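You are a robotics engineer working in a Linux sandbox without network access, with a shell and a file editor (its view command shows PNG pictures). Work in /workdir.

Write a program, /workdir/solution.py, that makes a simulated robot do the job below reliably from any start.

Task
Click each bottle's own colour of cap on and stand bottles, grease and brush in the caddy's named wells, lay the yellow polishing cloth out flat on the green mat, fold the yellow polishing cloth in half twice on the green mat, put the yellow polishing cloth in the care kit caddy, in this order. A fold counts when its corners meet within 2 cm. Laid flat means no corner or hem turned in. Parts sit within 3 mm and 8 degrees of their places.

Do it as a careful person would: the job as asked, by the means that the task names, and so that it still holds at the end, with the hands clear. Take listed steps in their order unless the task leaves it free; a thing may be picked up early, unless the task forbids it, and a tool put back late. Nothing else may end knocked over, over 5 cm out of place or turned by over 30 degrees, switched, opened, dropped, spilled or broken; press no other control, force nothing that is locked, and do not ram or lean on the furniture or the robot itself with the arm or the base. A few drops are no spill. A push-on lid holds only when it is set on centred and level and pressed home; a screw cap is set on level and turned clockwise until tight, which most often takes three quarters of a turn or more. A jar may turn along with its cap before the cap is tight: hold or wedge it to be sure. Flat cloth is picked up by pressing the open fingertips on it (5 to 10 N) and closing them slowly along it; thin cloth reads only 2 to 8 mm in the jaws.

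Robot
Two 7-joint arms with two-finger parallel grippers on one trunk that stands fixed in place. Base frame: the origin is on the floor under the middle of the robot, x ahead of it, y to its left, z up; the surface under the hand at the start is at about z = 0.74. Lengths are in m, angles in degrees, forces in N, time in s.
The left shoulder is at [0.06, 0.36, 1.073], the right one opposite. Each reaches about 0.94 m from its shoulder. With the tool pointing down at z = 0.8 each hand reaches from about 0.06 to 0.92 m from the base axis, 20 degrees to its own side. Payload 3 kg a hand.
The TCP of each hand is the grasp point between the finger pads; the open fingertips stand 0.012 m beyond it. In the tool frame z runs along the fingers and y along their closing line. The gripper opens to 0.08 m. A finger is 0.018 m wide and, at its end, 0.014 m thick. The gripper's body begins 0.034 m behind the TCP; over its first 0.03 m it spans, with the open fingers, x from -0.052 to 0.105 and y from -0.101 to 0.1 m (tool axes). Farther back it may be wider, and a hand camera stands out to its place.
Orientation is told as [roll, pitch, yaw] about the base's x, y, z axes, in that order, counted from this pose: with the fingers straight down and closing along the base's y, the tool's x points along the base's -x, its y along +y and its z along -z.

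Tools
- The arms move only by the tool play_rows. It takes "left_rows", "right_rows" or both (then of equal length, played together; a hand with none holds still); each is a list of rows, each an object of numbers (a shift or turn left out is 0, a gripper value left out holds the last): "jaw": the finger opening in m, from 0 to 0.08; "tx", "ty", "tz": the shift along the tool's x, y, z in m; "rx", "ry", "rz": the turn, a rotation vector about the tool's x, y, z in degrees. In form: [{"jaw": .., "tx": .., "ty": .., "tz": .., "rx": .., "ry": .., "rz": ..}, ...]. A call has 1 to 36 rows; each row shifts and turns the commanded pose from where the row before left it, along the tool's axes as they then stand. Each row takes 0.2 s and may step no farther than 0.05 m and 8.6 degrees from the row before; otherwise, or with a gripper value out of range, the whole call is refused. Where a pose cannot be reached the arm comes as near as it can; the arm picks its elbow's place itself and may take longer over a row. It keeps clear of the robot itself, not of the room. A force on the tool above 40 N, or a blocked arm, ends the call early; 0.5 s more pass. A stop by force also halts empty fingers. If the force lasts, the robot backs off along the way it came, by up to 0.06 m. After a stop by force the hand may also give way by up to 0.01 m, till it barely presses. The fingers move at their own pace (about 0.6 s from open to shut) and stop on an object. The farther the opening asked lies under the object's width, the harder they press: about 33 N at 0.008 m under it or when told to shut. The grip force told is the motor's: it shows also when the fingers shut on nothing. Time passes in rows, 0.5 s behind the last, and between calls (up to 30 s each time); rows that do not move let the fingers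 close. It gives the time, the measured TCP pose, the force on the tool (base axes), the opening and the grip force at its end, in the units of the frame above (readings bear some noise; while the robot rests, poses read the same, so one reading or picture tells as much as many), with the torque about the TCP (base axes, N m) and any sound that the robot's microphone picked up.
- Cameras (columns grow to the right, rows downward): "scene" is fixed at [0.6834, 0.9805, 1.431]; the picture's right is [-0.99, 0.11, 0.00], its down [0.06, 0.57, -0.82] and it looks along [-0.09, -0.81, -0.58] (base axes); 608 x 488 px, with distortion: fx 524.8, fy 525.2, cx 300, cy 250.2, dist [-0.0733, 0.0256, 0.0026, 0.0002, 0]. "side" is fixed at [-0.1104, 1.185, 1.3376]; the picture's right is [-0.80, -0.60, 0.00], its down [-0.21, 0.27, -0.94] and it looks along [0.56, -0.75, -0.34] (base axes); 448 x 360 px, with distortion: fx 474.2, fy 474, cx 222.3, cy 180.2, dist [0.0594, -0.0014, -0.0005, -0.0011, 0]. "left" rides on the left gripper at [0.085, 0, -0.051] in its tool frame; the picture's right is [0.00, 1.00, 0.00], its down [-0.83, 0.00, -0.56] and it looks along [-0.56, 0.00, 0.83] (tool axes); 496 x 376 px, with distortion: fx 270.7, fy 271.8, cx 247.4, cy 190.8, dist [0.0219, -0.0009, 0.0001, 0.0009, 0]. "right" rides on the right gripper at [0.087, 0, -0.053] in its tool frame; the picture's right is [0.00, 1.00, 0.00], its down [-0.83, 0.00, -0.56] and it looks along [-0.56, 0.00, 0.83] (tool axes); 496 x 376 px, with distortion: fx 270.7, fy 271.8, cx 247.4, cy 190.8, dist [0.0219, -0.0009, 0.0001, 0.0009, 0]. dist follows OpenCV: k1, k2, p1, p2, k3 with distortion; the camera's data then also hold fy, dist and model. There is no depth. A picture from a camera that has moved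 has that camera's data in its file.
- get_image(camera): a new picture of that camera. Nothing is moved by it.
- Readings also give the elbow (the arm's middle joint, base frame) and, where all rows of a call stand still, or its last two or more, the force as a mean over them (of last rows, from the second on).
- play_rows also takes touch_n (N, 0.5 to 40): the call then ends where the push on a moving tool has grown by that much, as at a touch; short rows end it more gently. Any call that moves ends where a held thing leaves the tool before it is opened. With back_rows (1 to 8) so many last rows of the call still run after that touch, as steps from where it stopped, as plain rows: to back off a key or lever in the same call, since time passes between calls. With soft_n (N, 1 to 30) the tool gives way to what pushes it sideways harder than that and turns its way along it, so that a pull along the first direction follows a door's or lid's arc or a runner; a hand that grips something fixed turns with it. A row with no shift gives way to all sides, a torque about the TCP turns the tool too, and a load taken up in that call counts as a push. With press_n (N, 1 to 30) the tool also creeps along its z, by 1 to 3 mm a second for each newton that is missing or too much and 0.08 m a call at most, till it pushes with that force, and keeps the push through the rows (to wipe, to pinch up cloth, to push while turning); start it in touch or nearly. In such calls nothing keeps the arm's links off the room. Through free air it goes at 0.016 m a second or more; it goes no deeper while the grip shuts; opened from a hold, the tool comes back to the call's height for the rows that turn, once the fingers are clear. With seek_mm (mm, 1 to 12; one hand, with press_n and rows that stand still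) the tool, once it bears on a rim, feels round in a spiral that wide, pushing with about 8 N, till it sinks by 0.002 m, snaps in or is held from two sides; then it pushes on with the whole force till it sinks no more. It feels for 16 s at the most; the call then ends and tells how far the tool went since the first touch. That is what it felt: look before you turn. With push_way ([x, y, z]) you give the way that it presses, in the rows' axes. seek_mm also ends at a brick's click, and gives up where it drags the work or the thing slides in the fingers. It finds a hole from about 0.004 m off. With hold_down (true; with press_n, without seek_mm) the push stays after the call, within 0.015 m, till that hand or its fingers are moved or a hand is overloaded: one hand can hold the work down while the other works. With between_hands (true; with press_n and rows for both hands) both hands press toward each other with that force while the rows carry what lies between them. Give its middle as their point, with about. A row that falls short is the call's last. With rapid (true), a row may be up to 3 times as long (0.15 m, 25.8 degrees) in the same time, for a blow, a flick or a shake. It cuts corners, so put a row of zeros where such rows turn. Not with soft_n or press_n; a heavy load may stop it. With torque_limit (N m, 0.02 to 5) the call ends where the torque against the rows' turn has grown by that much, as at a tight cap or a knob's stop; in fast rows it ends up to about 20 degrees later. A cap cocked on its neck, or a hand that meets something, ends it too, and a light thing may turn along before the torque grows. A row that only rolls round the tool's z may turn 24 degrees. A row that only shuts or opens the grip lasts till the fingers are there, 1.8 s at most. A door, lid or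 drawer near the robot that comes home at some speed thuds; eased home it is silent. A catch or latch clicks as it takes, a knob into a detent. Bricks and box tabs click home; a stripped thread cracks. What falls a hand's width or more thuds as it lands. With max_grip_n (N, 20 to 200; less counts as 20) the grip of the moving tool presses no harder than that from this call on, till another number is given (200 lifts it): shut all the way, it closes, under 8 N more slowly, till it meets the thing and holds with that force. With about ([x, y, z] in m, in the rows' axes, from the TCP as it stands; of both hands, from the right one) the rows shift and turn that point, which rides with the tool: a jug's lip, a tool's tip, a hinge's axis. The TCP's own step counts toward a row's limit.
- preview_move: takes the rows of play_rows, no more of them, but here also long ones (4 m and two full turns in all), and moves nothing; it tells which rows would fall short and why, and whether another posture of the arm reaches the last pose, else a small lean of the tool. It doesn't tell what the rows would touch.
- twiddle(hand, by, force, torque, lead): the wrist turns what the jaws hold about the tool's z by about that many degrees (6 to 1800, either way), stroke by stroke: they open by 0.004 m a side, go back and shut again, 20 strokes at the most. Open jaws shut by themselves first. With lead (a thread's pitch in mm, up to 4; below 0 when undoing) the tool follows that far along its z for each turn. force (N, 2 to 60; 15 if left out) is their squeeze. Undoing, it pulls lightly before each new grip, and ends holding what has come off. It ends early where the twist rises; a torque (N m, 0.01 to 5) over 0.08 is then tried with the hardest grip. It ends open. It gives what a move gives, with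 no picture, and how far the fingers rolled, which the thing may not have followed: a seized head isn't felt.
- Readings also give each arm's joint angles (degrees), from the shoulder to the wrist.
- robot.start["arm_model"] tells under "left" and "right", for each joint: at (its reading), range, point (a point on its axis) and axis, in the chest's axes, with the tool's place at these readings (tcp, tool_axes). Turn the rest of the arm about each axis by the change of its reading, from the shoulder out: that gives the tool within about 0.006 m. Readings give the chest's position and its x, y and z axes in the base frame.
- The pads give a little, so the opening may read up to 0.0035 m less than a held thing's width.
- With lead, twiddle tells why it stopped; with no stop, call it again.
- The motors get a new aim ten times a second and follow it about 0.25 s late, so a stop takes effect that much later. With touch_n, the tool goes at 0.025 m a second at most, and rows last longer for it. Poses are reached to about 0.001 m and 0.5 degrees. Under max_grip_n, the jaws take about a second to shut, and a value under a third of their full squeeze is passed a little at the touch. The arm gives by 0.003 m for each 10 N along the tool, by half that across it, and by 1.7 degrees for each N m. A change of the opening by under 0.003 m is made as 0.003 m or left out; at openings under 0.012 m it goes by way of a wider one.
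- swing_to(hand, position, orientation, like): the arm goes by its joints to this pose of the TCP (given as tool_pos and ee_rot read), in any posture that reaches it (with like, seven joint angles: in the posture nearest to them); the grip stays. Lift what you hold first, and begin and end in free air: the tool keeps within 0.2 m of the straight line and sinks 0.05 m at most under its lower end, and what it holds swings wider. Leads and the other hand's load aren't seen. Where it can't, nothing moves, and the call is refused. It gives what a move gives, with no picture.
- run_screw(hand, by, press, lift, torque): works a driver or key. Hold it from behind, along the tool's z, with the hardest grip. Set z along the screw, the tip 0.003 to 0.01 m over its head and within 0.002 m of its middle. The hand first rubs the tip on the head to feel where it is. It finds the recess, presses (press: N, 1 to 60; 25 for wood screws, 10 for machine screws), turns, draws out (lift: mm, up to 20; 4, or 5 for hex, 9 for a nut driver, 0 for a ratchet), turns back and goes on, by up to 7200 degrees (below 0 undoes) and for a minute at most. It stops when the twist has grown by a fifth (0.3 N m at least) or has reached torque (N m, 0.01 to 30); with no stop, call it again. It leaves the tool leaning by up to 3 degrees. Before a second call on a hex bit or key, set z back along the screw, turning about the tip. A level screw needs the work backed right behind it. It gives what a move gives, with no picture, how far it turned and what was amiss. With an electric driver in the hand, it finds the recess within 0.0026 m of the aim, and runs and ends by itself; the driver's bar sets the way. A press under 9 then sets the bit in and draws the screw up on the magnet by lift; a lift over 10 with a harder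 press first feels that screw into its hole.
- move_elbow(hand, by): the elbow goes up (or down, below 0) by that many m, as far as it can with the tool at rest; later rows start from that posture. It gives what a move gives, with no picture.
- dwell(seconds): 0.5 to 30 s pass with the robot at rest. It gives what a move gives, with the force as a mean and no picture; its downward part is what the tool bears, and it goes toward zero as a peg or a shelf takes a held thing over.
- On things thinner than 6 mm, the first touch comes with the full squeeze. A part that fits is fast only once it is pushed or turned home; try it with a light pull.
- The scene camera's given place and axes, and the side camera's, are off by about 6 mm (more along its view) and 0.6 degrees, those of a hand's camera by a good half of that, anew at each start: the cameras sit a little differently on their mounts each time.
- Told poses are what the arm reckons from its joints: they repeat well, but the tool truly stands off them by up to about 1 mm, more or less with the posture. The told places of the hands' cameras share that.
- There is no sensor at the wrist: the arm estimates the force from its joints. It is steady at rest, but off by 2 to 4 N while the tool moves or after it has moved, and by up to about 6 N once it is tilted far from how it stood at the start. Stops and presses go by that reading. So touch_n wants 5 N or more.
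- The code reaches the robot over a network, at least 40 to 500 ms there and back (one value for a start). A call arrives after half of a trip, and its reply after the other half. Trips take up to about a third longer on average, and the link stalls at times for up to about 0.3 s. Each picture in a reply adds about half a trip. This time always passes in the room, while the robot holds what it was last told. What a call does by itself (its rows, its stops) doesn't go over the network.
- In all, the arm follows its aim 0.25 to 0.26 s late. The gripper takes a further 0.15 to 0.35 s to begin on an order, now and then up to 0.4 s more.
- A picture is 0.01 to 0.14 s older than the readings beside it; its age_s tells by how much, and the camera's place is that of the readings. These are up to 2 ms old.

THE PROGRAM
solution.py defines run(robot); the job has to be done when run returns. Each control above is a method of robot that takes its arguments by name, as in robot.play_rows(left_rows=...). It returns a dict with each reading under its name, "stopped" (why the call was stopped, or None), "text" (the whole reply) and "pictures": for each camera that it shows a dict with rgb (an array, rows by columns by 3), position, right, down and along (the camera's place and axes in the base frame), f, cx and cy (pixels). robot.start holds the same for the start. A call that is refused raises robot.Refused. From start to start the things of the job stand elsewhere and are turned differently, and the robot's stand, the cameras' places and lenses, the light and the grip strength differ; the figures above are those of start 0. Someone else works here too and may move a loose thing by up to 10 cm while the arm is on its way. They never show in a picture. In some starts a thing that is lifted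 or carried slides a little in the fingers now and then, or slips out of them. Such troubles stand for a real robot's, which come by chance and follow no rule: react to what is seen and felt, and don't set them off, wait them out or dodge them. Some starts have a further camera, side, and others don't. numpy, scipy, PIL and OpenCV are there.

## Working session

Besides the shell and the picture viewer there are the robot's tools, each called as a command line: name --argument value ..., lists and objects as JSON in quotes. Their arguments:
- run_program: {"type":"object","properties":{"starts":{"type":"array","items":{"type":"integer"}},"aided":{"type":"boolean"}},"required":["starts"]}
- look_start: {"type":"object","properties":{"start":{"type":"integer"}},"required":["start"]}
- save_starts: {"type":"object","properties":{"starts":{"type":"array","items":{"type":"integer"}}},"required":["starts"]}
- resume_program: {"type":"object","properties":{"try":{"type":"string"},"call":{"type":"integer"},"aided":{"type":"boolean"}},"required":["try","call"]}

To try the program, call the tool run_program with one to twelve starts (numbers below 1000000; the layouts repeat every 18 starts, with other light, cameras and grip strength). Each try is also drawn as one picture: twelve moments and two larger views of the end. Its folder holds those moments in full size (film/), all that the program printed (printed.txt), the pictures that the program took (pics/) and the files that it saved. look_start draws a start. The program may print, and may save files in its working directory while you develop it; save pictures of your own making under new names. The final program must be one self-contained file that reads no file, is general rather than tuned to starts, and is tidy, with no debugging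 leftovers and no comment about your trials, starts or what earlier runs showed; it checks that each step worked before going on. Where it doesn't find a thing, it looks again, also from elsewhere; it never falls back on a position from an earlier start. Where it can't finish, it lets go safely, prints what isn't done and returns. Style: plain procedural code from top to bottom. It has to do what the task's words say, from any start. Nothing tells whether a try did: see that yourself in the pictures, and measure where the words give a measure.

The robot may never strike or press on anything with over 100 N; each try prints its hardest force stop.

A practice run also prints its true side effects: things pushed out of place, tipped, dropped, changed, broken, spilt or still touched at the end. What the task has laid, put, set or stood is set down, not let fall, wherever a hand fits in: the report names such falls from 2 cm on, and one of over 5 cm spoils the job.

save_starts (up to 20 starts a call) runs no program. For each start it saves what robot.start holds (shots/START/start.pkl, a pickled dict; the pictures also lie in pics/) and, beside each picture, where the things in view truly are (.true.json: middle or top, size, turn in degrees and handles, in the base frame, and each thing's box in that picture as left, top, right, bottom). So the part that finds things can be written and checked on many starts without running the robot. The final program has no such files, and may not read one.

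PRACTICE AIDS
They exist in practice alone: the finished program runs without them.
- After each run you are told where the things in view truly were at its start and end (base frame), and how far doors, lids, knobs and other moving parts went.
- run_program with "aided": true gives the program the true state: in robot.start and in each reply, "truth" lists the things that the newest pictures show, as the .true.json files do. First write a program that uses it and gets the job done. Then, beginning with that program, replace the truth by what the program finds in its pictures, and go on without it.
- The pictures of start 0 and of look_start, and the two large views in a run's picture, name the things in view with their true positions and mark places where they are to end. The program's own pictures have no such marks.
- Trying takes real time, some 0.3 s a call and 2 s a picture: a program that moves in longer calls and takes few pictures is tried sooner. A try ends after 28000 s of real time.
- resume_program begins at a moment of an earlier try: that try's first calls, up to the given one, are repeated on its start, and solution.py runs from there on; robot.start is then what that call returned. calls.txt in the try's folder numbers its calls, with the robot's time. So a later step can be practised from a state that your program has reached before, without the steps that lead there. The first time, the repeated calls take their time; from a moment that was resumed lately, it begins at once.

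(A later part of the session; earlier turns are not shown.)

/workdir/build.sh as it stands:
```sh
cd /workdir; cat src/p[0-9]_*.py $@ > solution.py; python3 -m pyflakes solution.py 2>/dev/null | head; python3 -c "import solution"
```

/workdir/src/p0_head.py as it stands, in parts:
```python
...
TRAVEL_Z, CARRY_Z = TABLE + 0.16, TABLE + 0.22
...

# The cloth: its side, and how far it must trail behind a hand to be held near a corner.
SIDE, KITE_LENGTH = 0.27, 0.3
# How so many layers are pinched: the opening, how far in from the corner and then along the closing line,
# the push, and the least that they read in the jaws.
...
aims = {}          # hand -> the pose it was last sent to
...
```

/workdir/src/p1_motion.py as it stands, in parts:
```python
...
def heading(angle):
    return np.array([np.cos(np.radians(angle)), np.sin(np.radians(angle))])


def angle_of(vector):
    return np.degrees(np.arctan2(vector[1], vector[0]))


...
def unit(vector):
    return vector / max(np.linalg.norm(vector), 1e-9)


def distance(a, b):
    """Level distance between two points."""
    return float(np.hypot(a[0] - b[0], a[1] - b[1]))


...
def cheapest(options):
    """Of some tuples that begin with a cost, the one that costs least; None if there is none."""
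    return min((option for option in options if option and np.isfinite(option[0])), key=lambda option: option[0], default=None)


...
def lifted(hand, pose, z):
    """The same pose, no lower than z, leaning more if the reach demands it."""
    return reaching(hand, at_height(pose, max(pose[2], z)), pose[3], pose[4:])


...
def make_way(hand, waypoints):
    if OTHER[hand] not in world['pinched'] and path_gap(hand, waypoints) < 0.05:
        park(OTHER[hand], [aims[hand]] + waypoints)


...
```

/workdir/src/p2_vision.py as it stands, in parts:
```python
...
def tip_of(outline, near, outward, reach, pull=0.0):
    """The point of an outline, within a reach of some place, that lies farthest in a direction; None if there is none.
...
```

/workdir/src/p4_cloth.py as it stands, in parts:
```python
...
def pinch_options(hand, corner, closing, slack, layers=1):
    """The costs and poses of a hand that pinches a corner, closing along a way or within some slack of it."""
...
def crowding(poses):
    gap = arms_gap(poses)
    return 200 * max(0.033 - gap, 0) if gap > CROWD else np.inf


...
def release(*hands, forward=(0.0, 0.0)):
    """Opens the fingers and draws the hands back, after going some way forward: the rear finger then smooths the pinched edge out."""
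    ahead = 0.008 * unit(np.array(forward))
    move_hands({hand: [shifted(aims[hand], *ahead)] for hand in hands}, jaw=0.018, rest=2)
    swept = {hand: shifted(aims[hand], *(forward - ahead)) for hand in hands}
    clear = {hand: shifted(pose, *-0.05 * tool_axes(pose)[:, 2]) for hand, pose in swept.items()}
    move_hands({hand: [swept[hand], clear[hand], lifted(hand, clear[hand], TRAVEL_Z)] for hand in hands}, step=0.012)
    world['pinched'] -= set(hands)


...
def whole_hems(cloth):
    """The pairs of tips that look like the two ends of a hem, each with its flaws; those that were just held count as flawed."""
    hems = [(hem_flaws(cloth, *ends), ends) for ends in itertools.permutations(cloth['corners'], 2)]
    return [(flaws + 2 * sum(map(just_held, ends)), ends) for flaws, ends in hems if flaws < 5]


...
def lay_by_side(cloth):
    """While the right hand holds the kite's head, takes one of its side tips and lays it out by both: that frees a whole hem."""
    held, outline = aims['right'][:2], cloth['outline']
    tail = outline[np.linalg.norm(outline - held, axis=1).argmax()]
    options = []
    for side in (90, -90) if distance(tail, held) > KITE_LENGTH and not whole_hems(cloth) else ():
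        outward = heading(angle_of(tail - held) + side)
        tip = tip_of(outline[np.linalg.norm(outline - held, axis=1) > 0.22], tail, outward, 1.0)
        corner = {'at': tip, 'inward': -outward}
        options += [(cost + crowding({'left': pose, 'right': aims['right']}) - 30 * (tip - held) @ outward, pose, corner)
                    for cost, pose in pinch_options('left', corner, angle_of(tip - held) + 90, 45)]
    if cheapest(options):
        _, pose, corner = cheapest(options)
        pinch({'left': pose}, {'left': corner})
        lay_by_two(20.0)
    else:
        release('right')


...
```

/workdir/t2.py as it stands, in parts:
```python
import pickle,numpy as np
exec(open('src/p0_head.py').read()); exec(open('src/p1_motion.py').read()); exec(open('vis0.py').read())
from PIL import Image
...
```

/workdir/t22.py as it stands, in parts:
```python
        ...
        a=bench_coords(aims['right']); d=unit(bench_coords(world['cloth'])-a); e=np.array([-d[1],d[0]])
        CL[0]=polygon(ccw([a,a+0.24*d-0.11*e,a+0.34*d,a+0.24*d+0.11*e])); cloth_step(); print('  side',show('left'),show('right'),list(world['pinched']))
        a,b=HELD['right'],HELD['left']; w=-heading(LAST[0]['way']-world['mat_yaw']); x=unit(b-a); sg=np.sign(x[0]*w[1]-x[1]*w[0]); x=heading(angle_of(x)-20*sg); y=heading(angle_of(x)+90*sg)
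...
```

```bash
cd /workdir && python3 - <<'E'
p='src/p4_cloth.py'; s=open(p).read()
def cut(a,b): return s[s.index(a):s.index(b)]
s=s.replace("itertools.permutations(cloth['corners'], 2)]","itertools.permutations([corner for corner in cloth['corners'] if corner['quality'] > 0.25], 2)]")
s=s.replace(cut("    held, outline = aims['right'][:2], cloth['outline']","    if cheapest(options):\n        _, pose, corner"),'''    held, options = aims['right'][:2], []
    for side in () if whole_hems(cloth) else (90, -90):
        outward = heading(angle_of(cloth['middle'] - held) + side)
        tip = tip_of(cloth['outline'], held, outward, 0.34)
        corner = {'at': tip, 'inward': -outward}
        options += [(cost + crowding({'left': pose, 'right': aims['right']}) - 30 * (tip - held) @ outward, pose, corner)
                    for cost, pose in pinch_options('left', corner, angle_of(tip - held) + 90, 45) if distance(tip, held) > SIDE - 0.035]
''')
s=s.replace('''    ahead = 0.008 * unit(np.array(forward))
''','''    ahead = 0.008 * unit(np.array(forward))
    make_way(hands[0], [lifted(hands[0], aims[hands[0]], TRAVEL_Z)])
''')
open(p,'w').write(s)
p='src/p0_head.py'; s=open(p).read()
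s=s.replace('''# The cloth: its side, and how far it must trail behind a hand to be held near a corner.
SIDE, KITE_LENGTH = 0.27, 0.3
''','''# The length of the cloth's side.
SIDE = 0.27
''')
open(p,'w').write(s)
E
sed -i 's/a+0.24\*d-0.11\*e,a+0.34\*d,a+0.24\*d+0.11\*e/a+0.26*d-0.105*e,a+0.365*d,a+0.26*d+0.105*e/' t22.py; bash build.sh src/dev.py; (python3 t22.py BC > v/1.txt 2>&1 &  python3 t22.py EA > v/2.txt 2>&1; wait); cat v/1.txt v/2.txt | cut -c1-190
```

```text
== B
     pinch ['r(-0.413,-0.209,0.794 y28 l0)']
  laid l(-0.106,0.543,1.100 y15 l0) r(-0.200,-0.140,0.770 y15 l1) ['right']
     pinch ['l(-0.092,0.113,0.796 y-115 l0)']
     plan base [-0.069  0.047] way -90 line -160 span 0.274 L[0. 0.] R[180.   0.] gap 0.039 lean [0, 17] 0.5s
  side l(0.060,-0.056,0.900 y-160 l0) r(-0.199,-0.150,0.900 y20 l1) []
   [(np.float64(8.2), [array([-0.2 , -0.11]), array([ 0.07, -0.01])]), (np.float64(0.0), [array([0.07, 0.16]), array([-0.2 ,  0.16])]), (np.float64(2.8), [array([-0.2 ,  0.16]), array([-0.2 
     pinch ['l(0.064,0.159,0.796 y0 l0)', 'r(-0.189,0.159,0.798 y-0 l18)']
     plan base [-0.102 -0.004] way -74 line -180 span 0.253 L[180.  24.] R[180.  18.] gap 0.033 lean [24, 18] 0.6s
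     ['rel', 'release'] ['left', 'right'] arms 0.118 room 0.014 over 0.032 l(0.079,-0.140,0.900 y0 l18) r(-0.202,-0.148,0.900 y0 l18)
  hem True
     pinch ['l(-0.017,0.159,0.796 y16 l0)', 'r(-0.261,0.089,0.794 y16 l0)']
     plan base [-0.101 -0.004] way -74 line -180 span 0.254 L[180.  24.] R[180.  18.] gap 0.033 lean [24, 18] 0.6s
     ['rel', 'release'] ['left', 'right'] arms 0.118 room 0.014 over 0.033 l(0.080,-0.140,0.900 y0 l18) r(-0.202,-0.148,0.900 y0 l18)
  relay True
  fold1 False
     pinch ['l(-0.016,0.159,0.796 y16 l0)', 'r(-0.260,0.089,0.794 y16 l0)']
     plan base [-0.101 -0.004] way -74 line -180 span 0.254 L[180.  24.] R[180.  18.] gap 0.033 lean [24, 18] 0.6s
     ['rel', 'release'] ['left', 'right'] arms 0.118 room 0.014 over 0.033 l(0.080,-0.140,0.900 y0 l18) r(-0.202,-0.148,0.900 y0 l18)
  turn
     pinch ['r(-0.227,-0.048,0.794 y61 l0)']
     l(-0.106,0.543,1.100 y15 l0)
  stow []
     ['make_way', 'park'] ['left'] arms 0.010 room 0.252 over 0.000 l(-0.261,0.233,1.100 y-45 l0)
     l(-0.261,0.233,1.100 y-45 l0)
  time 6.6
== C
     pinch ['r(-0.413,-0.209,0.794 y28 l0)']
  laid l(-0.155,0.543,1.100 y15 l0) r(-0.250,-0.140,0.770 y180 l1) ['right']
     pinch ['l(-0.142,0.113,0.796 y-115 l0)']
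     plan base [-0.084  0.046] way -82 line -160 span 0.274 L[0. 0.] R[180.   0.] gap 0.042 lean [0, 18] 0.5s
     ['rel', 'release'] ['left', 'right'] arms 0.119 room 0.019 over 0.007 l(0.065,-0.056,0.900 y-160 l0) r(-0.208,-0.149,0.900 y20 l18)
  side l(0.065,-0.056,0.900 y-160 l0) r(-0.208,-0.149,0.900 y20 l18) []
   [(np.float64(8.2), [array([-0.2 , -0.11]), array([ 0.07, -0.01])]), (np.float64(0.0), [array([0.07, 0.16]), array([-0.2 ,  0.16])]), (np.float64(2.8), [array([-0.2 ,  0.16]), array([-0.2 
     pinch ['l(0.064,-0.007,0.796 y20 l0)', 'r(-0.190,-0.105,0.798 y20 l24)']
     plan base [-0.062 -0.   ] way -90 line -180 span 0.272 L[180.   6.] R[180.  12.] gap 0.030 lean [11, 33] 0.7s
     ['rel', 'release'] ['left', 'right'] arms 0.081 room 0.011 over 0.025 l(0.069,-0.141,0.900 y0 l13) r(-0.213,-0.150,0.900 y0 l18)
  hem True
     pinch ['l(0.064,-0.134,0.798 y-180 l24)', 'r(-0.190,-0.134,0.798 y15 l24)']
     plan base [-0.071  0.   ] way -90 line -180 span 0.254 L[0. 0.] R[180.   0.] gap 0.032 lean [6, 32] 0.7s
     ['lay_by_two', 'follow'] ['left', 'right'] arms 0.012 room 0.039 over 0.000 l(0.056,0.220,1.032 y-180 l0) r(-0.198,0.220,1.032 y0 l32)
     ['rel', 'release'] ['left', 'right'] arms 0.063 room 0.010 over 0.027 l(0.052,-0.146,0.900 y-180 l10) r(-0.213,-0.149,0.900 y0 l18)
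  relay True
  fold1 True
     pinch ['l(0.056,0.134,0.796 y-0 l0)', 'r(-0.199,0.134,0.799 y180 l30)']
     plan base [-0.07 -0.  ] way -90 line -180 span 0.255 L[180.   0.] R[360.   0.] gap 0.033 lean [6, 32] 0.7s
     ['rel', 'release'] ['left', 'right'] arms 0.046 room 0.035 over 0.027 l(0.053,-0.146,0.900 y0 l10) r(-0.213,-0.149,0.900 y180 l18)
  turn
     pinch ['r(-0.202,-0.005,0.798 y15 l18)']
     l(-0.155,0.543,1.100 y15 l0)
  stow []
     pinch ['l(-0.006,-0.136,0.796 y-181 l0)']
     plan base [-0.099  0.041] way -82 line -160 span 0.244 L[0. 0.] R[180.   0.] gap 0.033 lean [0, 18] 0.5s
     ['rel', 'release'] ['left', 'right'] arms 0.097 room 0.019 over 0.007 l(0.037,-0.066,0.900 y-160 l0) r(-0.208,-0.149,0.900 y20 l18)
     l(0.037,-0.066,0.900 y-160 l0)
  time 7.1
== E
     pinch ['r(-0.415,-0.209,0.795 y43 l6)']
  laid l(-0.410,0.542,1.100 y0 l0) r(-0.160,-0.140,0.770 y15 l0) ['right']
     pinch ['l(-0.255,0.118,0.794 y-68 l0)']
     no plan
     plan base [-0.074  0.006] way -0 line -90 span 0.274 L[0. 0.] R[0. 0.] gap 0.107 lean [23, 0] 1.2s
     ['rel', 'release'] ['left', 'right'] arms 0.121 room 0.010 over 0.033 l(0.059,0.152,0.900 y-90 l23) r(0.076,-0.131,0.900 y-90 l0)
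  side l(0.059,0.152,0.900 y-90 l23) r(0.076,-0.131,0.900 y-90 l0) []
   [(np.float64(8.2), [array([ 0.04, -0.13]), array([0.04, 0.16])]), (np.float64(0.0), [array([-0.13,  0.22]), array([-0.22, -0.04])]), (np.float64(2.8), [array([-0.22, -0.04]), array([ 0.04
     pinch ['l(-0.127,0.207,0.794 y-110 l0)', 'r(-0.213,-0.030,0.796 y70 l0)']
     no plan
     plan base [-0.074  0.018] way -0 line -90 span 0.252 L[0. 0.] R[180.   0.] gap 0.102 lean [23, 0] 1.2s
     ['rel', 'release'] ['left', 'right'] arms 0.138 room 0.010 over 0.033 l(0.059,0.153,0.900 y-90 l23) r(0.076,-0.108,0.900 y90 l0)
  hem True
     pinch ['l(-0.208,0.145,0.796 y-90 l0)', 'r(-0.208,-0.109,0.796 y90 l0)']
     no plan
     plan base [-0.074  0.018] way -0 line -90 span 0.254 L[0. 0.] R[180.   0.] gap 0.104 lean [22, 0] 1.3s
     ['rel', 'release'] ['left', 'right'] arms 0.139 room 0.012 over 0.006 l(0.044,0.145,0.762 y-90 l22) r(0.044,-0.109,0.762 y90 l0)
     ['rel', 'release'] ['left', 'right'] arms 0.138 room 0.012 over 0.034 l(0.059,0.154,0.900 y-90 l22) r(0.076,-0.109,0.900 y90 l0)
  relay True
  fold1 True
     pinch ['l(-0.208,0.145,0.796 y-90 l0)', 'r(-0.208,-0.109,0.796 y90 l0)']
     fold base [-0.028  0.018] way -180 line -90 span 0.257 L[-1.42108547e-14  0.00000000e+00] R[180.   0.] l(-0.027,0.147,0.900 y-90 l1) r(-0.026,-0.110,0.900 y90 l0)
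  turn
     plan base [-0.014  0.09 ] way -180 line -90 span 0.105 L[ 0. 18.] R[180.  12.] gap 0.037 lean [18, 12] 1.5s
     r(-0.079,0.090,0.814 y90 l0)
  fold2
     pinch ['l(-0.209,0.144,0.797 y-90 l12)', 'r(-0.209,0.036,0.797 y90 l12)']
     fold base [-0.029  0.082] way -180 line -90 span 0.108 L[2.84217094e-14 1.20000000e+01] R[180.  12.] l(-0.032,0.146,0.900 y-90 l12) r(-0.032,0.018,0.900 y90 l12)
  stow [np.float64(-90.00000000000007), np.float64(-180.0)]
     pinch ['r(-0.146,0.082,0.796 y90 l0)']
     r(-0.418,0.086,0.900 y0 l0)
  time 10.6
== A
     pinch ['r(-0.413,-0.209,0.794 y28 l0)']
  laid l(-0.183,0.623,1.100 y15 l0) r(-0.215,-0.140,0.770 y15 l1) ['right']
     pinch ['l(-0.079,0.099,0.796 y-121 l0)']
     plan base [-0.069  0.047] way -90 line -160 span 0.274 L[0. 0.] R[180.   0.] gap 0.048 lean [0, 9] 0.4s
     ['rel', 'release'] ['left', 'right'] arms 0.105 room 0.034 over 0.020 l(0.060,-0.056,0.900 y-160 l4) r(-0.202,-0.149,0.900 y20 l5)
  side l(0.060,-0.056,0.900 y-160 l4) r(-0.202,-0.149,0.900 y20 l5) []
   [(np.float64(8.2), [array([-0.2 , -0.11]), array([ 0.07, -0.01])]), (np.float64(0.0), [array([0.07, 0.16]), array([-0.2 ,  0.16])]), (np.float64(2.8), [array([-0.2 ,  0.16]), array([-0.2 
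     pinch ['l(0.064,0.159,0.796 y0 l0)', 'r(-0.188,0.159,0.797 y-0 l12)']
     plan base [-0.102 -0.004] way -74 line -180 span 0.252 L[180.   0.] R[180.  12.] gap 0.030 lean [21, 12] 0.6s
     ['rel', 'release'] ['left', 'right'] arms 0.072 room 0.015 over 0.034 l(0.054,-0.134,0.900 y0 l22) r(-0.197,-0.148,0.900 y0 l12)
  hem True
     pinch ['l(-0.017,0.159,0.796 y16 l0)', 'r(-0.261,0.089,0.794 y16 l0)']
     plan base [-0.101 -0.004] way -74 line -180 span 0.254 L[180.   0.] R[180.  12.] gap 0.031 lean [21, 12] 0.6s
     ['rel', 'release'] ['left', 'right'] arms 0.072 room 0.015 over 0.006 l(0.058,-0.118,0.762 y0 l21) r(-0.196,-0.118,0.762 y0 l12)
     ['rel', 'release'] ['left', 'right'] arms 0.073 room 0.015 over 0.035 l(0.056,-0.135,0.900 y0 l22) r(-0.197,-0.148,0.900 y0 l12)
  relay True
  fold1 False
     pinch ['l(-0.016,0.159,0.796 y16 l0)', 'r(-0.260,0.089,0.794 y16 l0)']
     plan base [-0.101 -0.004] way -74 line -180 span 0.254 L[180.   0.] R[180.  12.] gap 0.031 lean [21, 12] 0.6s
     ['rel', 'release'] ['left', 'right'] arms 0.072 room 0.015 over 0.006 l(0.058,-0.118,0.762 y0 l21) r(-0.196,-0.118,0.762 y0 l12)
     ['rel', 'release'] ['left', 'right'] arms 0.073 room 0.015 over 0.035 l(0.056,-0.135,0.900 y0 l22) r(-0.197,-0.148,0.900 y0 l12)
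  turn
     pinch ['r(-0.227,-0.048,0.794 y61 l0)']
     l(-0.183,0.623,1.100 y15 l0)
  stow []
     l(-0.204,0.276,1.100 y-45 l0)
  time 6.3
```

```bash
cd /workdir && ls && wc -l src/*.py && cat src/p4_cloth.py
```

```text
004_start8.npy
build.sh
cl.sh
dry.py
e1.py
e2.py
e3.py
e4.py
e5.py
e6.py
last.sh
lib0.py
mkres.py
mont.py
off.py
pics
runs
shots
solution.py
src
src_bak1
src_bak2
src_bak3
src_bak4
start0
t1.py
t10.py
t11.py
t12.py
t13.py
t14.py
t15.py
t16.py
t17.py
t18.py
t19.py
t2.py
t20.py
t21.py
t22.py
t23.py
t24.py
t25.py
t26.py
t3.py
t30.py
t31.py
t32.py
t33.py
t34.py
t35.py
t36.py
t37.py
t38.py
t4.py
t5.py
t6.py
t7.py
t8.py
t9.py
v
vis0.py
   110 src/dev.py
   182 src/exp.py
    42 src/exp2.py
    31 src/exp3.py
    32 src/exp4.py
    86 src/p0_head.py
   324 src/p1_motion.py
   416 src/p2_vision.py
   331 src/p3_parts.py
   470 src/p4_cloth.py
    84 src/p5_run.py
     2 src/state.py
  2110 total


# ---------------------------------------------------------------- pinching the cloth

def strong_hand():
    """The hand that reaches more of the mat."""
    return min(HANDS, key=lambda hand: distance(world['mat'], shoulder(hand)))


def see_cloth(span=0.4):
    """Looks at the whole cloth with a free hand's camera, from farther and from elsewhere if need be."""
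    hands = [hand for hand in HANDS if hand not in world['pinched']]
    for count, place in enumerate([None] * 3 + [place for lookout in CLOTH_LOOKOUTS for place in (lookout, None)]):
        try:
            view = look_at(bench_point(*place) if place else at_height(world['cloth'], TABLE), span + 0.04 * (count % 3), hands)
        except Trouble as trouble:
            print(f'Could not look for the cloth from one place: {trouble}.')
            continue
        note_heaps(view)
        for hand in world['pinched']:
            view = hiding(view, box_corners(aims[hand], hand_boxes(0.0)))
        cloth = find_cloth(view)
        if cloth and cloth['area'] > 0.006:
            world['cloth'], world['eye'] = cloth['middle'], view['at']
            if cloth['whole'] or world['pinched']:
                return cloth
    raise Trouble('the cloth is not to be seen')


def brushing(places, height):
    """How deep the ends of a hand's body would dip into the T-shirt at some places, with the TCP at a height over the bench."""
    heights = cv2.dilate(world['heaps']['orange'], disc(2))
    cells = np.clip(np.round(grid_cells(world['heap_grid'], places)).astype(int), 0, np.array(heights.shape[::-1]) - 1)
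    return np.maximum(heights[cells[..., 1], cells[..., 0]] - height - 0.03, 0)


def pinch_options(hand, corner, closing, slack, layers=1):
    """The costs and poses of a hand that pinches a corner, closing along a way or within some slack of it."""
    if distance(corner['at'], shoulder(hand)) > 0.9:
        return []
    points, inward, options = clutter('yellow', 'orange'), angle_of(corner['inward']), []
    for turn in range(-slack, slack + 1, 15):
        askew = wrap(closing + turn - inward, 180)
        way = heading(inward + askew)
        point = corner['at'] + PINCHES[layers]['inset'] * heading(inward - 0.6 * np.clip(askew, -45, 45)) + PINCHES[layers]['depth'] * way
        cost = abs(turn) / 20 + max(abs(askew) - 50, 0) / 10 + 40 * brushing(point + np.outer([-0.1, 0.1], way), TIP).max()
        options += [(cost + more, pose) for more, pose in poses_at(
            hand, at_height(point, floor_at(point) + TIP), closing + turn + np.array([-90, 90]), PINCHES[layers]['jaw'], points, range(-30, 31, 6))]
    return options


def pair_options(left, right, slack, layers=1):
    """The costs and poses of both hands pinching a corner each, their pads along the hem between them."""
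    closing = angle_of(right['at'] - left['at']) + 90
    options = [sorted(pinch_options(hand, corner, closing, slack, layers), key=lambda option: option[0])[:12 if slack else None]
               for hand, corner in zip(HANDS, (left, right))]
    pairs = [(a[0] + b[0] + crowding(poses), poses) for a, b in itertools.product(*options) for poses in [{'left': a[1], 'right': b[1]}]]
    return sorted((pair for pair in pairs if np.isfinite(pair[0])), key=lambda pair: pair[0])[:30]


def crowding(poses):
    gap = arms_gap(poses)
    return 200 * max(0.033 - gap, 0) if gap > CROWD else np.inf


def closing_rows(pose, inward, layers):
    """Rows that shut the fingers. On folded cloth the inner one stays put: it pins all layers, and the outer one sweeps their edges up."""
    if layers == 1:
        return [{'jaw': 0.0}, {}]
    side, openings = np.sign(tool_axes(pose)[:2, 1] @ inward), np.append(np.linspace(PINCHES[layers]['jaw'], 0.013, 8), 0.0)
    return [{'jaw': float(after), 'ty': float(side * min(before - after, 0.008) / 2)} for before, after in zip(openings, openings[1:])] + [{}] * 4


def pinch(poses, corners, layers=1):
    """Brings one or both hands over their corners, looks again where those lie, presses on them and shuts the fingers."""
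    starts = {}
    for hand in sorted(poses, key=lambda hand: hand == strong_hand()):
        pose, corner = poses[hand], corners[hand]
        above = shifted(pose, dz=0.1)
        aside = shifted(above, *0.07 * unit((pose - aims[OTHER[hand]])[:2]))
        travel(hand, aside if world['pinched'] and can_reach(hand, aside) else above, jaw=PINCHES[layers]['jaw'])
        world['pinched'].add(hand)
        move(hand, above)
        pose = shifted(pose, *(corner_again(look(hand), corner, world['eye']) - corner['at']))
        starts[hand] = shifted(pose, *-0.012 * tool_axes(pose)[:, 2])
    move_hands({hand: [shifted(pose, dz=0.03), pose] for hand, pose in starts.items()}, step=0.015)
    rows = {hand + '_rows': [{}] * 7 + closing_rows(poses[hand], corners[hand]['inward'], layers) for hand in poses}
    stopped = call('play_rows', **rows, press_n=PINCHES[layers]['press'], max_grip_n=20)['stopped']
    aims.update({hand: measured_pose(hand) for hand in poses})
    if stopped:
        raise Trouble(stopped)
    check_pinches(poses)
    move_hands({hand: [shifted(aims[hand], dz=0.04)] for hand in poses}, step=0.02, rest=1)
    check_pinches(poses, layers)


def check_pinches(hands=HANDS, layers=1):
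    if any(width(hand) < PINCHES[layers]['least'] for hand in hands):
        raise Trouble('the fingers do not hold the cloth')


def release(*hands, forward=(0.0, 0.0)):
    """Opens the fingers and draws the hands back, after going some way forward: the rear finger then smooths the pinched edge out."""
    ahead = 0.008 * unit(np.array(forward))
    make_way(hands[0], [lifted(hands[0], aims[hands[0]], TRAVEL_Z)])
    move_hands({hand: [shifted(aims[hand], *ahead)] for hand in hands}, jaw=0.018, rest=2)
    swept = {hand: shifted(aims[hand], *(forward - ahead)) for hand in hands}
    clear = {hand: shifted(pose, *-0.05 * tool_axes(pose)[:, 2]) for hand, pose in swept.items()}
    move_hands({hand: [swept[hand], clear[hand], lifted(hand, clear[hand], TRAVEL_Z)] for hand in hands}, step=0.012)
    world['pinched'] -= set(hands)


def put_cloth_down():
    """After a mishap: lays what still hangs from the hands on the bench and lets go of it."""
    holders = [hand for hand in world['pinched'] if PINCHES[1]['least'] <= width(hand) < 0.02]
    if any(aims[hand][2] > MAT_TOP + 0.07 or not on_bench(aims[hand], 0.0) for hand in holders):
        keeper = 'right' if 'right' in holders else 'left'
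        if OTHER[keeper] in world['pinched']:
            release(OTHER[keeper])
        drag_by_one(keeper)
    elif holders:
        move_hands({hand: [make_pose(at_height(aims[hand], min(aims[hand][2], floor_at(aims[hand][:2]) + 0.025)), aims[hand][3], aims[hand][4:])]
                    for hand in holders}, step=0.015)
    if world['pinched']:
        release(*world['pinched'])


# ---------------------------------------------------------------- laying the cloth

def drag_by_one(hand):
    """Hangs the cloth from one hand in front of the bench and drags it up over the edge. It trails out as a kite."""
    places = [bench_point(0.0, -along, MAT_TOP + up) for along, up in KITE_PATH]
    lanes = [max(u for u in np.arange(-0.4, -0.159, 0.005) if distance(place + bench_point(u, 0.0) - bench_point(0.0, 0.0), shoulder('right')) < reach)
             for place, reach in zip(places, (0.77, 0.81, 0.83, 0.83, 0.79))]
    points, options = clutter('yellow', 'orange'), []
    for yaw in yaw_choices(hand, bench_point(-0.2, 0.0), world['mat_yaw'], 15):
        path = [reaching(hand, bench_point(u, -along, MAT_TOP + up), yaw) for u, (along, up) in zip(lanes, KITE_PATH)]
        cost = abs(wrap(yaw - world['mat_yaw'] - 15, 180)) / 20 + abs(yaw - bearing(hand, path[-1])) / 100
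        options.append((cost + strain(hand, list(np.linspace(path[-2], path[-1], 8)) + path, points), path))
    if not cheapest(options):
        raise Trouble('the hand has no way to lay the cloth')
    path = [reaching(hand, at_height(aims[hand], MAT_TOP + KITE_PATH[0, 1] + 0.04), aims[hand][3]), *cheapest(options)[1]]
    make_way(hand, path)
    move(hand, *path[:2], step=0.03, rest=1)
    check_pinches([hand])
    move(hand, *path[2:4], step=0.025)
    move(hand, *path[4:], step=0.018)
    world['cloth'], world['leading'] = (path[-1][:2] + path[-2][:2]) / 2, [path[-1][:2]]
    check_pinches([hand])


def station(sweep, along, up):
    """The poses of both hands at one place of a sweep.

    A sweep has a base point and a way to go, the line from the left hand to the right one and their span,
    and for each hand a grip: its yaw off that line, and how far its fingers lean toward the other hand.
    """
    middle, line = sweep['base'] + along * heading(sweep['way']), heading(sweep['line'])
    return {hand: reaching(hand, at_height(middle + side * sweep['span'] / 2 * line, MAT_TOP + up),
                           sweep['line'] + sweep[hand][0], -side * sweep[hand][1] * line) for hand, side in zip(HANDS, (-1, 1))}


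def sweep_of(poses):
    """The sweep on which two hands stand."""
    line = wrap(angle_of(poses['right'] - poses['left']) + 90) - 90
    return {'base': (poses['left'] + poses['right'])[:2] / 2, 'way': 0.0, 'line': line, 'span': distance(poses['left'], poses['right']),
            **{hand: np.array([poses[hand][3] - line, -side * poses[hand][4:] @ heading(line)]) for hand, side in zip(HANDS, (-1, 1))}}


def strain(hand, poses, points):
    """What it costs a hand to pass through some poses of a sweep."""
    free = all(can_reach(hand, pose) and room_gap(pose, 0.03, points) > 0.002 and wrist_clears(hand, pose, points) for pose in poses)
    return max(np.linalg.norm(pose[4:]) for pose in poses) / 20 if free else np.inf


def edge_sketches(span, skew):
    """Sweeps that drag the cloth up over the bench's front edge, the right hand leading by some skew; each with a cost."""
    end, line = bench_point(0.022 - MAT_SIZE[0] / 2, -EDGE_PATH[-1, 0])[:2], wrap(world['mat_yaw'] + skew - 90) - 90
    for slant in (0, 8, 16):
        way = world['mat_yaw'] - 90 + slant
        yield slant / 40, {'base': end - span / 2 * heading(line) - EDGE_PATH[-1, 0] * heading(way), 'way': way, 'line': line, 'span': span}


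def open_sketches(span, places, ground):
    """For each line and way, the cost and the sweep whose base suits the arms best, with a stretch of its way lying on the mat."""
    bases = make_grid(bench_point(-0.08, 0.0), world['mat_yaw'], 0.15, 0.15, 0.006).reshape(-1, 2)
    natural = angle_of(sum(heading(bearing(hand, bench_point(-0.1, 0.0))) for hand in HANDS)) - 90
    for line, side in itertools.product(natural + wrap(world['mat_yaw'] + np.arange(0, 360, 10) - natural), (90, -90)):
        way, across = heading(line + side), heading(line)
        patch = bases[:, None] + [along * way + aside * (span / 2 + 0.01) * across for along in ground for aside in (-1, 1)]
        costs = 300 * np.maximum(np.abs(bench_coords(patch)) + 0.006 - MAT_SIZE / 2, 0).max(axis=(1, 2))
        for hand, aside in zip(HANDS, (-1, 1)):
            spots = bases[:, None] + np.outer(places[:, 0], way) + aside * span / 2 * across
            far = np.linalg.norm(spots - shoulder(hand)[:2], axis=2).max(axis=1)
            costs += far + 25 * np.maximum(far - 0.79, 0) + 1000 * np.maximum(far - 0.885, 0)
            costs += 40 * np.maximum(*(brushing(spots + end * way, places[:, 1]).max(axis=1) for end in (-0.1, 0.1)))
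        if abs(line - natural) < 80:
            yield costs.min(), {'base': bases[costs.argmin()], 'way': line + side, 'line': line, 'span': span}


def plan_sweep(sketches, places):
    """The best of some sketched sweeps, with the grips in which the arms pass its places (along, up); None if they can't."""
    points, now, plans = clutter('yellow', 'orange'), sweep_of(aims) if world['pinched'] else None, []
    for cost, sketch in sorted(sketches, key=lambda sketch: sketch[0])[:14]:
        grips = []
        for hand in HANDS:
            options = []
            for grip in itertools.product(range(-360, 541, 180), (0, 6, 12, 18, 24)):
                poses = [station({**sketch, 'left': grip, 'right': grip}, *place)[hand] for place in places] \
                    if -230 < (sketch['line'] + grip[0] - bearing(hand, sketch['base'])) * (1 if hand == 'left' else -1) < 135 else []
                if poses and np.isfinite(strain(hand, poses, points)):
                    change = np.abs(grip - now[hand]) @ [1 / 20, 1 / 8] if now else grip[1] / 20
                    options.append((change + strain(hand, poses, points), np.array(grip, float), poses))
            grips.append(options)
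        for left, right in itertools.product(*grips):
            crowded = max(crowding({'left': a, 'right': b}) for a, b in zip(left[2], right[2]))
            turn = abs(sketch['line'] - now['line']) / 60 if now else 0
            plans.append((cost + left[0] + right[0] + crowded + turn, {**sketch, 'left': left[1], 'right': right[1]}))
    return cheapest(plans) and cheapest(plans)[1]


def follow(stations, **options):
    move_hands({hand: [poses[hand] for poses in stations] for hand in HANDS}, **options)
    check_pinches()


def lay_by_two(skew=0.0):
    """Hangs the cloth from both hands and drags it out on the mat, over the bench's edge if the arms can do that."""
    now, path = sweep_of(aims), EDGE_PATH
    sweep = plan_sweep(edge_sketches(now['span'], skew), path)
    if sweep is None:
        path = OPEN_PATH
        sweep = plan_sweep(open_sketches(now['span'], path[[0, -1]], (-SIDE / 2, SIDE / 2)), path[[0, -1]])
    if sweep is None:
        raise Trouble('the arms have no way to lay the cloth')
    goal = {**sweep, 'base': sweep['base'] + path[0, 0] * heading(sweep['way']), 'way': 0.0}
    follow([station({key: now[key] + share * (goal[key] - now[key]) for key in now}, 0.0, up * path[0, 1])
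            for share, up in ((0.1, 0.4), (0.25, 0.7), (0.45, 0.95), (0.6, 1.0), (0.8, 1.0), (1.0, 1.0))], step=0.025, rest=2)
    follow([station(sweep, *place) for place in path[1:]], step=0.018)
    world['cloth'], world['leading'] = sweep['base'], [aims[hand][:2] for hand in HANDS]
    release(*HANDS, forward=0.04 * heading(sweep['way']))


# ---------------------------------------------------------------- spreading the cloth

def lies_flat(cloth):
    """Whether the cloth is a full square with four sharp corners, all of it on the mat."""
    tips = np.array([tip['at'] for tip in box_tips(cloth)])
    sharp = all(any(corner['quality'] > 0.2 and distance(corner['at'], tip) < 0.008 for corner in cloth['corners']) for tip in tips)
    full = np.linalg.norm(tips - np.roll(tips, 1, axis=0), axis=1).min() > SIDE - 0.006 and cloth['area'] > SIDE ** 2
    return sharp and full and (np.abs(bench_coords(cloth['outline'])) < MAT_SIZE / 2 + 0.008).all()


def just_held(corner):
    return any(distance(corner['at'], place) < 0.06 for place in world['leading'])


def whole_hems(cloth):
    """The pairs of tips that look like the two ends of a hem, each with its flaws; those that were just held count as flawed."""
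    hems = [(hem_flaws(cloth, *ends), ends) for ends in itertools.permutations([corner for corner in cloth['corners'] if corner['quality'] > 0.25], 2)]
    return [(flaws + 2 * sum(map(just_held, ends)), ends) for flaws, ends in hems if flaws < 5]


def lay_by_hem(cloth):
    """Lays the cloth out by the two corners of a hem. Tells whether it shows one that the hands can take."""
    best = cheapest((flaws + cost / 3, poses, {'left': left, 'right': right}) for flaws, ends in whole_hems(cloth)
                    for left, right in (ends, ends[::-1]) for cost, poses in pair_options(left, right, 30))
    if best:
        pinch(*best[1:])
        lay_by_two()
    return bool(best)


def lay_by_corner(cloth):
    """Takes the tip that is likeliest to be a corner and drags the cloth out by it. The right hand keeps its hold."""
    best = cheapest((cost / 6 - 3 * corner['quality'] - 10 * distance(corner['at'], cloth['middle']) + 2 * just_held(corner) + (hand == 'left'),
                     hand, pose, corner) for corner in cloth['corners'] for hand in HANDS
                    for cost, pose in pinch_options(hand, corner, angle_of(corner['inward']), 75))
    if best is None:
        raise Trouble('no hand can get at the cloth')
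    _, hand, pose, corner = best
    pinch({hand: pose}, {hand: corner})
    drag_by_one(hand)
    if hand == 'left':
        release(hand)


def lay_by_side(cloth):
    """While the right hand holds the kite's head, takes one of its side tips and lays it out by both: that frees a whole hem."""
    held, options = aims['right'][:2], []
    for side in () if whole_hems(cloth) else (90, -90):
        outward = heading(angle_of(cloth['middle'] - held) + side)
        tip = tip_of(cloth['outline'], held, outward, 0.34)
        corner = {'at': tip, 'inward': -outward}
        options += [(cost + crowding({'left': pose, 'right': aims['right']}) - 30 * (tip - held) @ outward, pose, corner)
                    for cost, pose in pinch_options('left', corner, angle_of(tip - held) + 90, 45) if distance(tip, held) > SIDE - 0.035]
    if cheapest(options):
        _, pose, corner = cheapest(options)
        pinch({'left': pose}, {'left': corner})
        lay_by_two(20.0)
    else:
        release('right')


def spread(cloth):
    """Takes one step toward a flat cloth. A hem that didn't open the cloth out isn't tried again."""
    fruitless = world['by hem'] and cloth['area'] < 0.75 * SIDE ** 2
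    world['by hem'] = False
    if world['pinched']:
        lay_by_side(cloth)
    elif not fruitless and lay_by_hem(cloth):
        world['by hem'] = True
    else:
        lay_by_corner(cloth)


# ---------------------------------------------------------------- folding and stowing the cloth

def cloth_side(cloth, poses):
    """On which side of the line from the left hand to the right one the cloth lies: 90 or -90."""
    return 90 * np.sign((cloth['middle'] - poses['left'][:2]) @ heading(sweep_of(poses)['line'] + 90))


def is_folded(cloth, folds):
    """Whether the outline is the full rectangle that so many good folds leave."""
    _, _, length, breadth = rectangle(cloth['outline'])
    return abs(length - SIDE / folds - 0.012) < 0.022 and abs(breadth - SIDE / 2 - 0.008) < 0.018 and cloth['area'] > 0.84 * length * breadth


def folding_sweep(cloth, poses):
    """The sweep on which two hands fold the cloth, once they have pinched it."""
    sweep = sweep_of(poses)
    line = sweep['line'] + wrap(rectangle(cloth['outline'])[1] - sweep['line'], 90)
    way = line - cloth_side(cloth, poses)
    return {**sweep, 'line': line, 'way': way, 'base': sweep['base'] - FOLD_PATH[0, 0] * heading(way)}


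def folding_cost(cloth, poses, points):
    stations = [station(folding_sweep(cloth, poses), *place) for place in FOLD_PATH[[1, -1]]]
    return sum(strain(hand, [poses[hand] for poses in stations], points) for hand in HANDS) + max(map(crowding, stations))


def lower_corner(hand, near, outward, way):
    """Where the corner of the cloth's lower half lies that a hand is heading for."""
    cloth = find_cloth(look(hand), MAT_TOP + 0.004)
    lying = cloth['outline'][(cloth['outline'] - aims[hand][:2]) @ way < -0.01] if cloth else np.zeros((0, 2))
    tip = tip_of(lying, near, outward - way, 0.08)
    if tip is None:
        raise Trouble("the cloth's lower half is not where it was left")
    return tip


def on_lower_corners(sweep, layers):
    """The sweep, moved so that it ends on the corners of the lower half. The hand that holds a fold follows the other one."""
    way, line, overhang = heading(sweep['way']), heading(sweep['line']), PINCHES[layers]['inset'] - 0.004
    ends, shifts = {hand: sweep['base'] + side * sweep['span'] / 2 * line for hand, side in zip(HANDS, (-1, 1))}, {}
    for hand, outward in zip(HANDS, (-line, line)):
        if layers == 1 or outward @ heading(world['spines'][0]) < 0:
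            shifts[hand] = lower_corner(hand, ends[hand], outward, way) - overhang * outward - ends[hand]
    left, right = (ends[hand] + shifts.get(hand, shifts.get(OTHER[hand])) for hand in HANDS)
    turn = wrap(angle_of(right - left) - sweep['line'])
    return {**sweep, 'base': (left + right) / 2, 'way': sweep['way'] + turn, 'line': sweep['line'] + turn,
            'span': min(distance(left, right), SIDE / layers - 2 * overhang)}


def fold(cloth, layers):
    """Takes a side by its corners, lifts it, and lays it over on to the opposite side. Tells whether the hands can get at one."""
    points, tips = clutter('yellow', 'orange'), box_tips(cloth)
    sides = [(tips[k], tips[(k + 1) % 4]) for k in range(0, 4, layers)]
    best = cheapest((cost + folding_cost(cloth, poses, points), poses, {'left': left, 'right': right})
                    for side in sides for left, right in (side, side[::-1]) for cost, poses in pair_options(left, right, 0, layers))
    if best:
        pinch(*best[1:], layers)
        lay_over(folding_sweep(cloth, aims), layers)
    return bool(best)


def lay_over(sweep, layers):
    """Carries the pinched side over, correcting the aim on the way by the corners that it is to meet."""
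    follow([station(sweep, *place) for place in FOLD_PATH[:-4]], step=0.012)
    for place in FOLD_PATH[-4:-1]:
        follow([station(sweep, *place)], step=0.012)
        sweep = on_lower_corners(sweep, layers)
    along, up = LANDING[layers]
    follow([station(sweep, along + 0.012, up + 0.012), station(sweep, along, up)], step=0.008)
    release(*HANDS, forward=-0.008 * heading(sweep['way']))
    world['cloth'], world['spines'] = sweep['base'] + SIDE / 4 * heading(sweep['way']), world['spines'][:layers - 1] + [sweep['way']]


def turn_strip(cloth):
    """Presses the open fingers on the once folded cloth and slides it to where both hands can fold it again."""
    hand, run = strong_hand(), FOLD_PATH[0, 0]
    places = np.array([(run, TIP), *FOLD_PATH[[1, -1]]])
    sweep = plan_sweep(open_sketches(SIDE / 2 - 0.03, places, (run + 0.02 - SIDE, run + 0.02)), places)
    if sweep is None:
        raise Trouble('the arms have no way to fold the cloth again')
    here, along, _, _ = rectangle(cloth['outline'])
    there, points = sweep['base'] + (run + 0.02 - SIDE / 2) * heading(sweep['way']), clutter('yellow', 'orange')
    starts, ends = (poses_at(hand, at_height(place, MAT_TOP + TIP), [yaw - 90, yaw + 90], 0.08, points)
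                    for place, yaw in ((here, along), (there, sweep['way'])))
    best = cheapest((a[0] + b[0] + abs(a[1][3] - b[1][3]) / 20, a[1], b[1]) for a, b in itertools.product(starts, ends))
    if best is None:
        raise Trouble('no hand can turn the cloth')
    _, start, end = best
    make_way(hand, [start, end])
    travel(hand, shifted(start, dz=0.05), jaw=0.08)
    move(hand, shifted(start, dz=0.01), step=0.015)
    call('play_rows', **{hand + '_rows': [{}] * 7}, press_n=7)
    aims[hand] = measured_pose(hand)
    move(hand, make_pose(at_height(end, aims[hand][2]), end[3]), step=0.006, turn=4, press_n=7)
    move(hand, shifted(end, dz=0.06), step=0.02)
    world['cloth'], world['spines'] = there, [world['spines'][0] + end[3] - start[3]]


def stow_cloth(cloth):
    """Takes the folded cloth by its last fold and lays it in the caddy's tray."""
    hand = strong_hand()
    middle, yaw, _, _ = rectangle(cloth['outline'])
    across, outward = (heading(spine + wrap(yaw - spine, 90)) for spine in world['spines'])
    offsets = cloth['outline'] - middle
    spine = {'at': middle + (offsets[np.abs(offsets @ across) < 0.015] @ outward).max() * outward, 'inward': -outward}
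    best = cheapest(pinch_options(hand, spine, angle_of(outward), 0, 4))
    if best is None:
        raise Trouble('the hand cannot get at the folded cloth')
    search('caddy')
    pinch({hand: best[1]}, {hand: spine}, 4)
    tray, points, lays = caddy_points(world['caddy'], TRAY), clutter('yellow'), []
    for way in world['caddy'][2] + np.arange(0, 360, 90):
        for yaw in yaw_choices(hand, tray, aims[hand][3] + way - angle_of(outward), 360):
            path = [reaching(hand, at_height(tray + along * heading(way), CADDY_FLOOR + up), yaw) for along, up in STOW_PATH]
            gap = min(room_gap(pose, 0.03, points[points[:, 2] > CADDY_TOP]) for pose in path)
            lays.append((abs(yaw - aims[hand][3]) / 100 + 200 * max(0.03 - gap, 0) if gap > 0.003 else np.inf, path))
    if not cheapest(lays):
        raise Trouble('the hand has no way into the tray')
    path = cheapest(lays)[1]
    make_way(hand, path)
    move(hand, lifted(hand, aims[hand], path[0][2]), path[0], step=0.015, turn=5, rest=3)
    check_pinches([hand], 4)
    move(hand, *path[1:], step=0.012)
    release(hand)
    world['cloth'], world['spines'] = tray, [spine + path[0][3] - best[1][3] for spine in world['spines']]


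def in_tray(cloth):
    return (np.abs(caddy_coords(cloth['outline']) - TRAY) < 0.095).all()


def cloth_step():
    """Looks at the cloth and does what it calls for next. Tells whether it lies folded in the tray."""
    cloth = see_cloth(0.3 if len(world['spines']) == 2 else 0.4)
    if world['spines'] and not is_folded(cloth, len(world['spines'])):
        print('The fold is not good enough; the cloth is spread out again.')
        world['spines'], world['leading'] = [], []
    if len(world['spines']) == 2:
        if in_tray(cloth):
            return True
        stow_cloth(cloth)
    elif world['spines']:
        if not fold(cloth, 2):
            turn_strip(cloth)
    elif world['pinched'] or not (lies_flat(cloth) and fold(cloth, 1)):
        spread(cloth)
    return False


def find_mat_closely():
    """Corrects the mat's place from a hand camera's view of all of it."""
    mat = find_mat([look_at(bench_point(-0.03, 0.0), 0.42)])
    if mat and distance(mat[0], world['mat']) < 0.04:
        world['mat'], world['mat_yaw'] = mat
```

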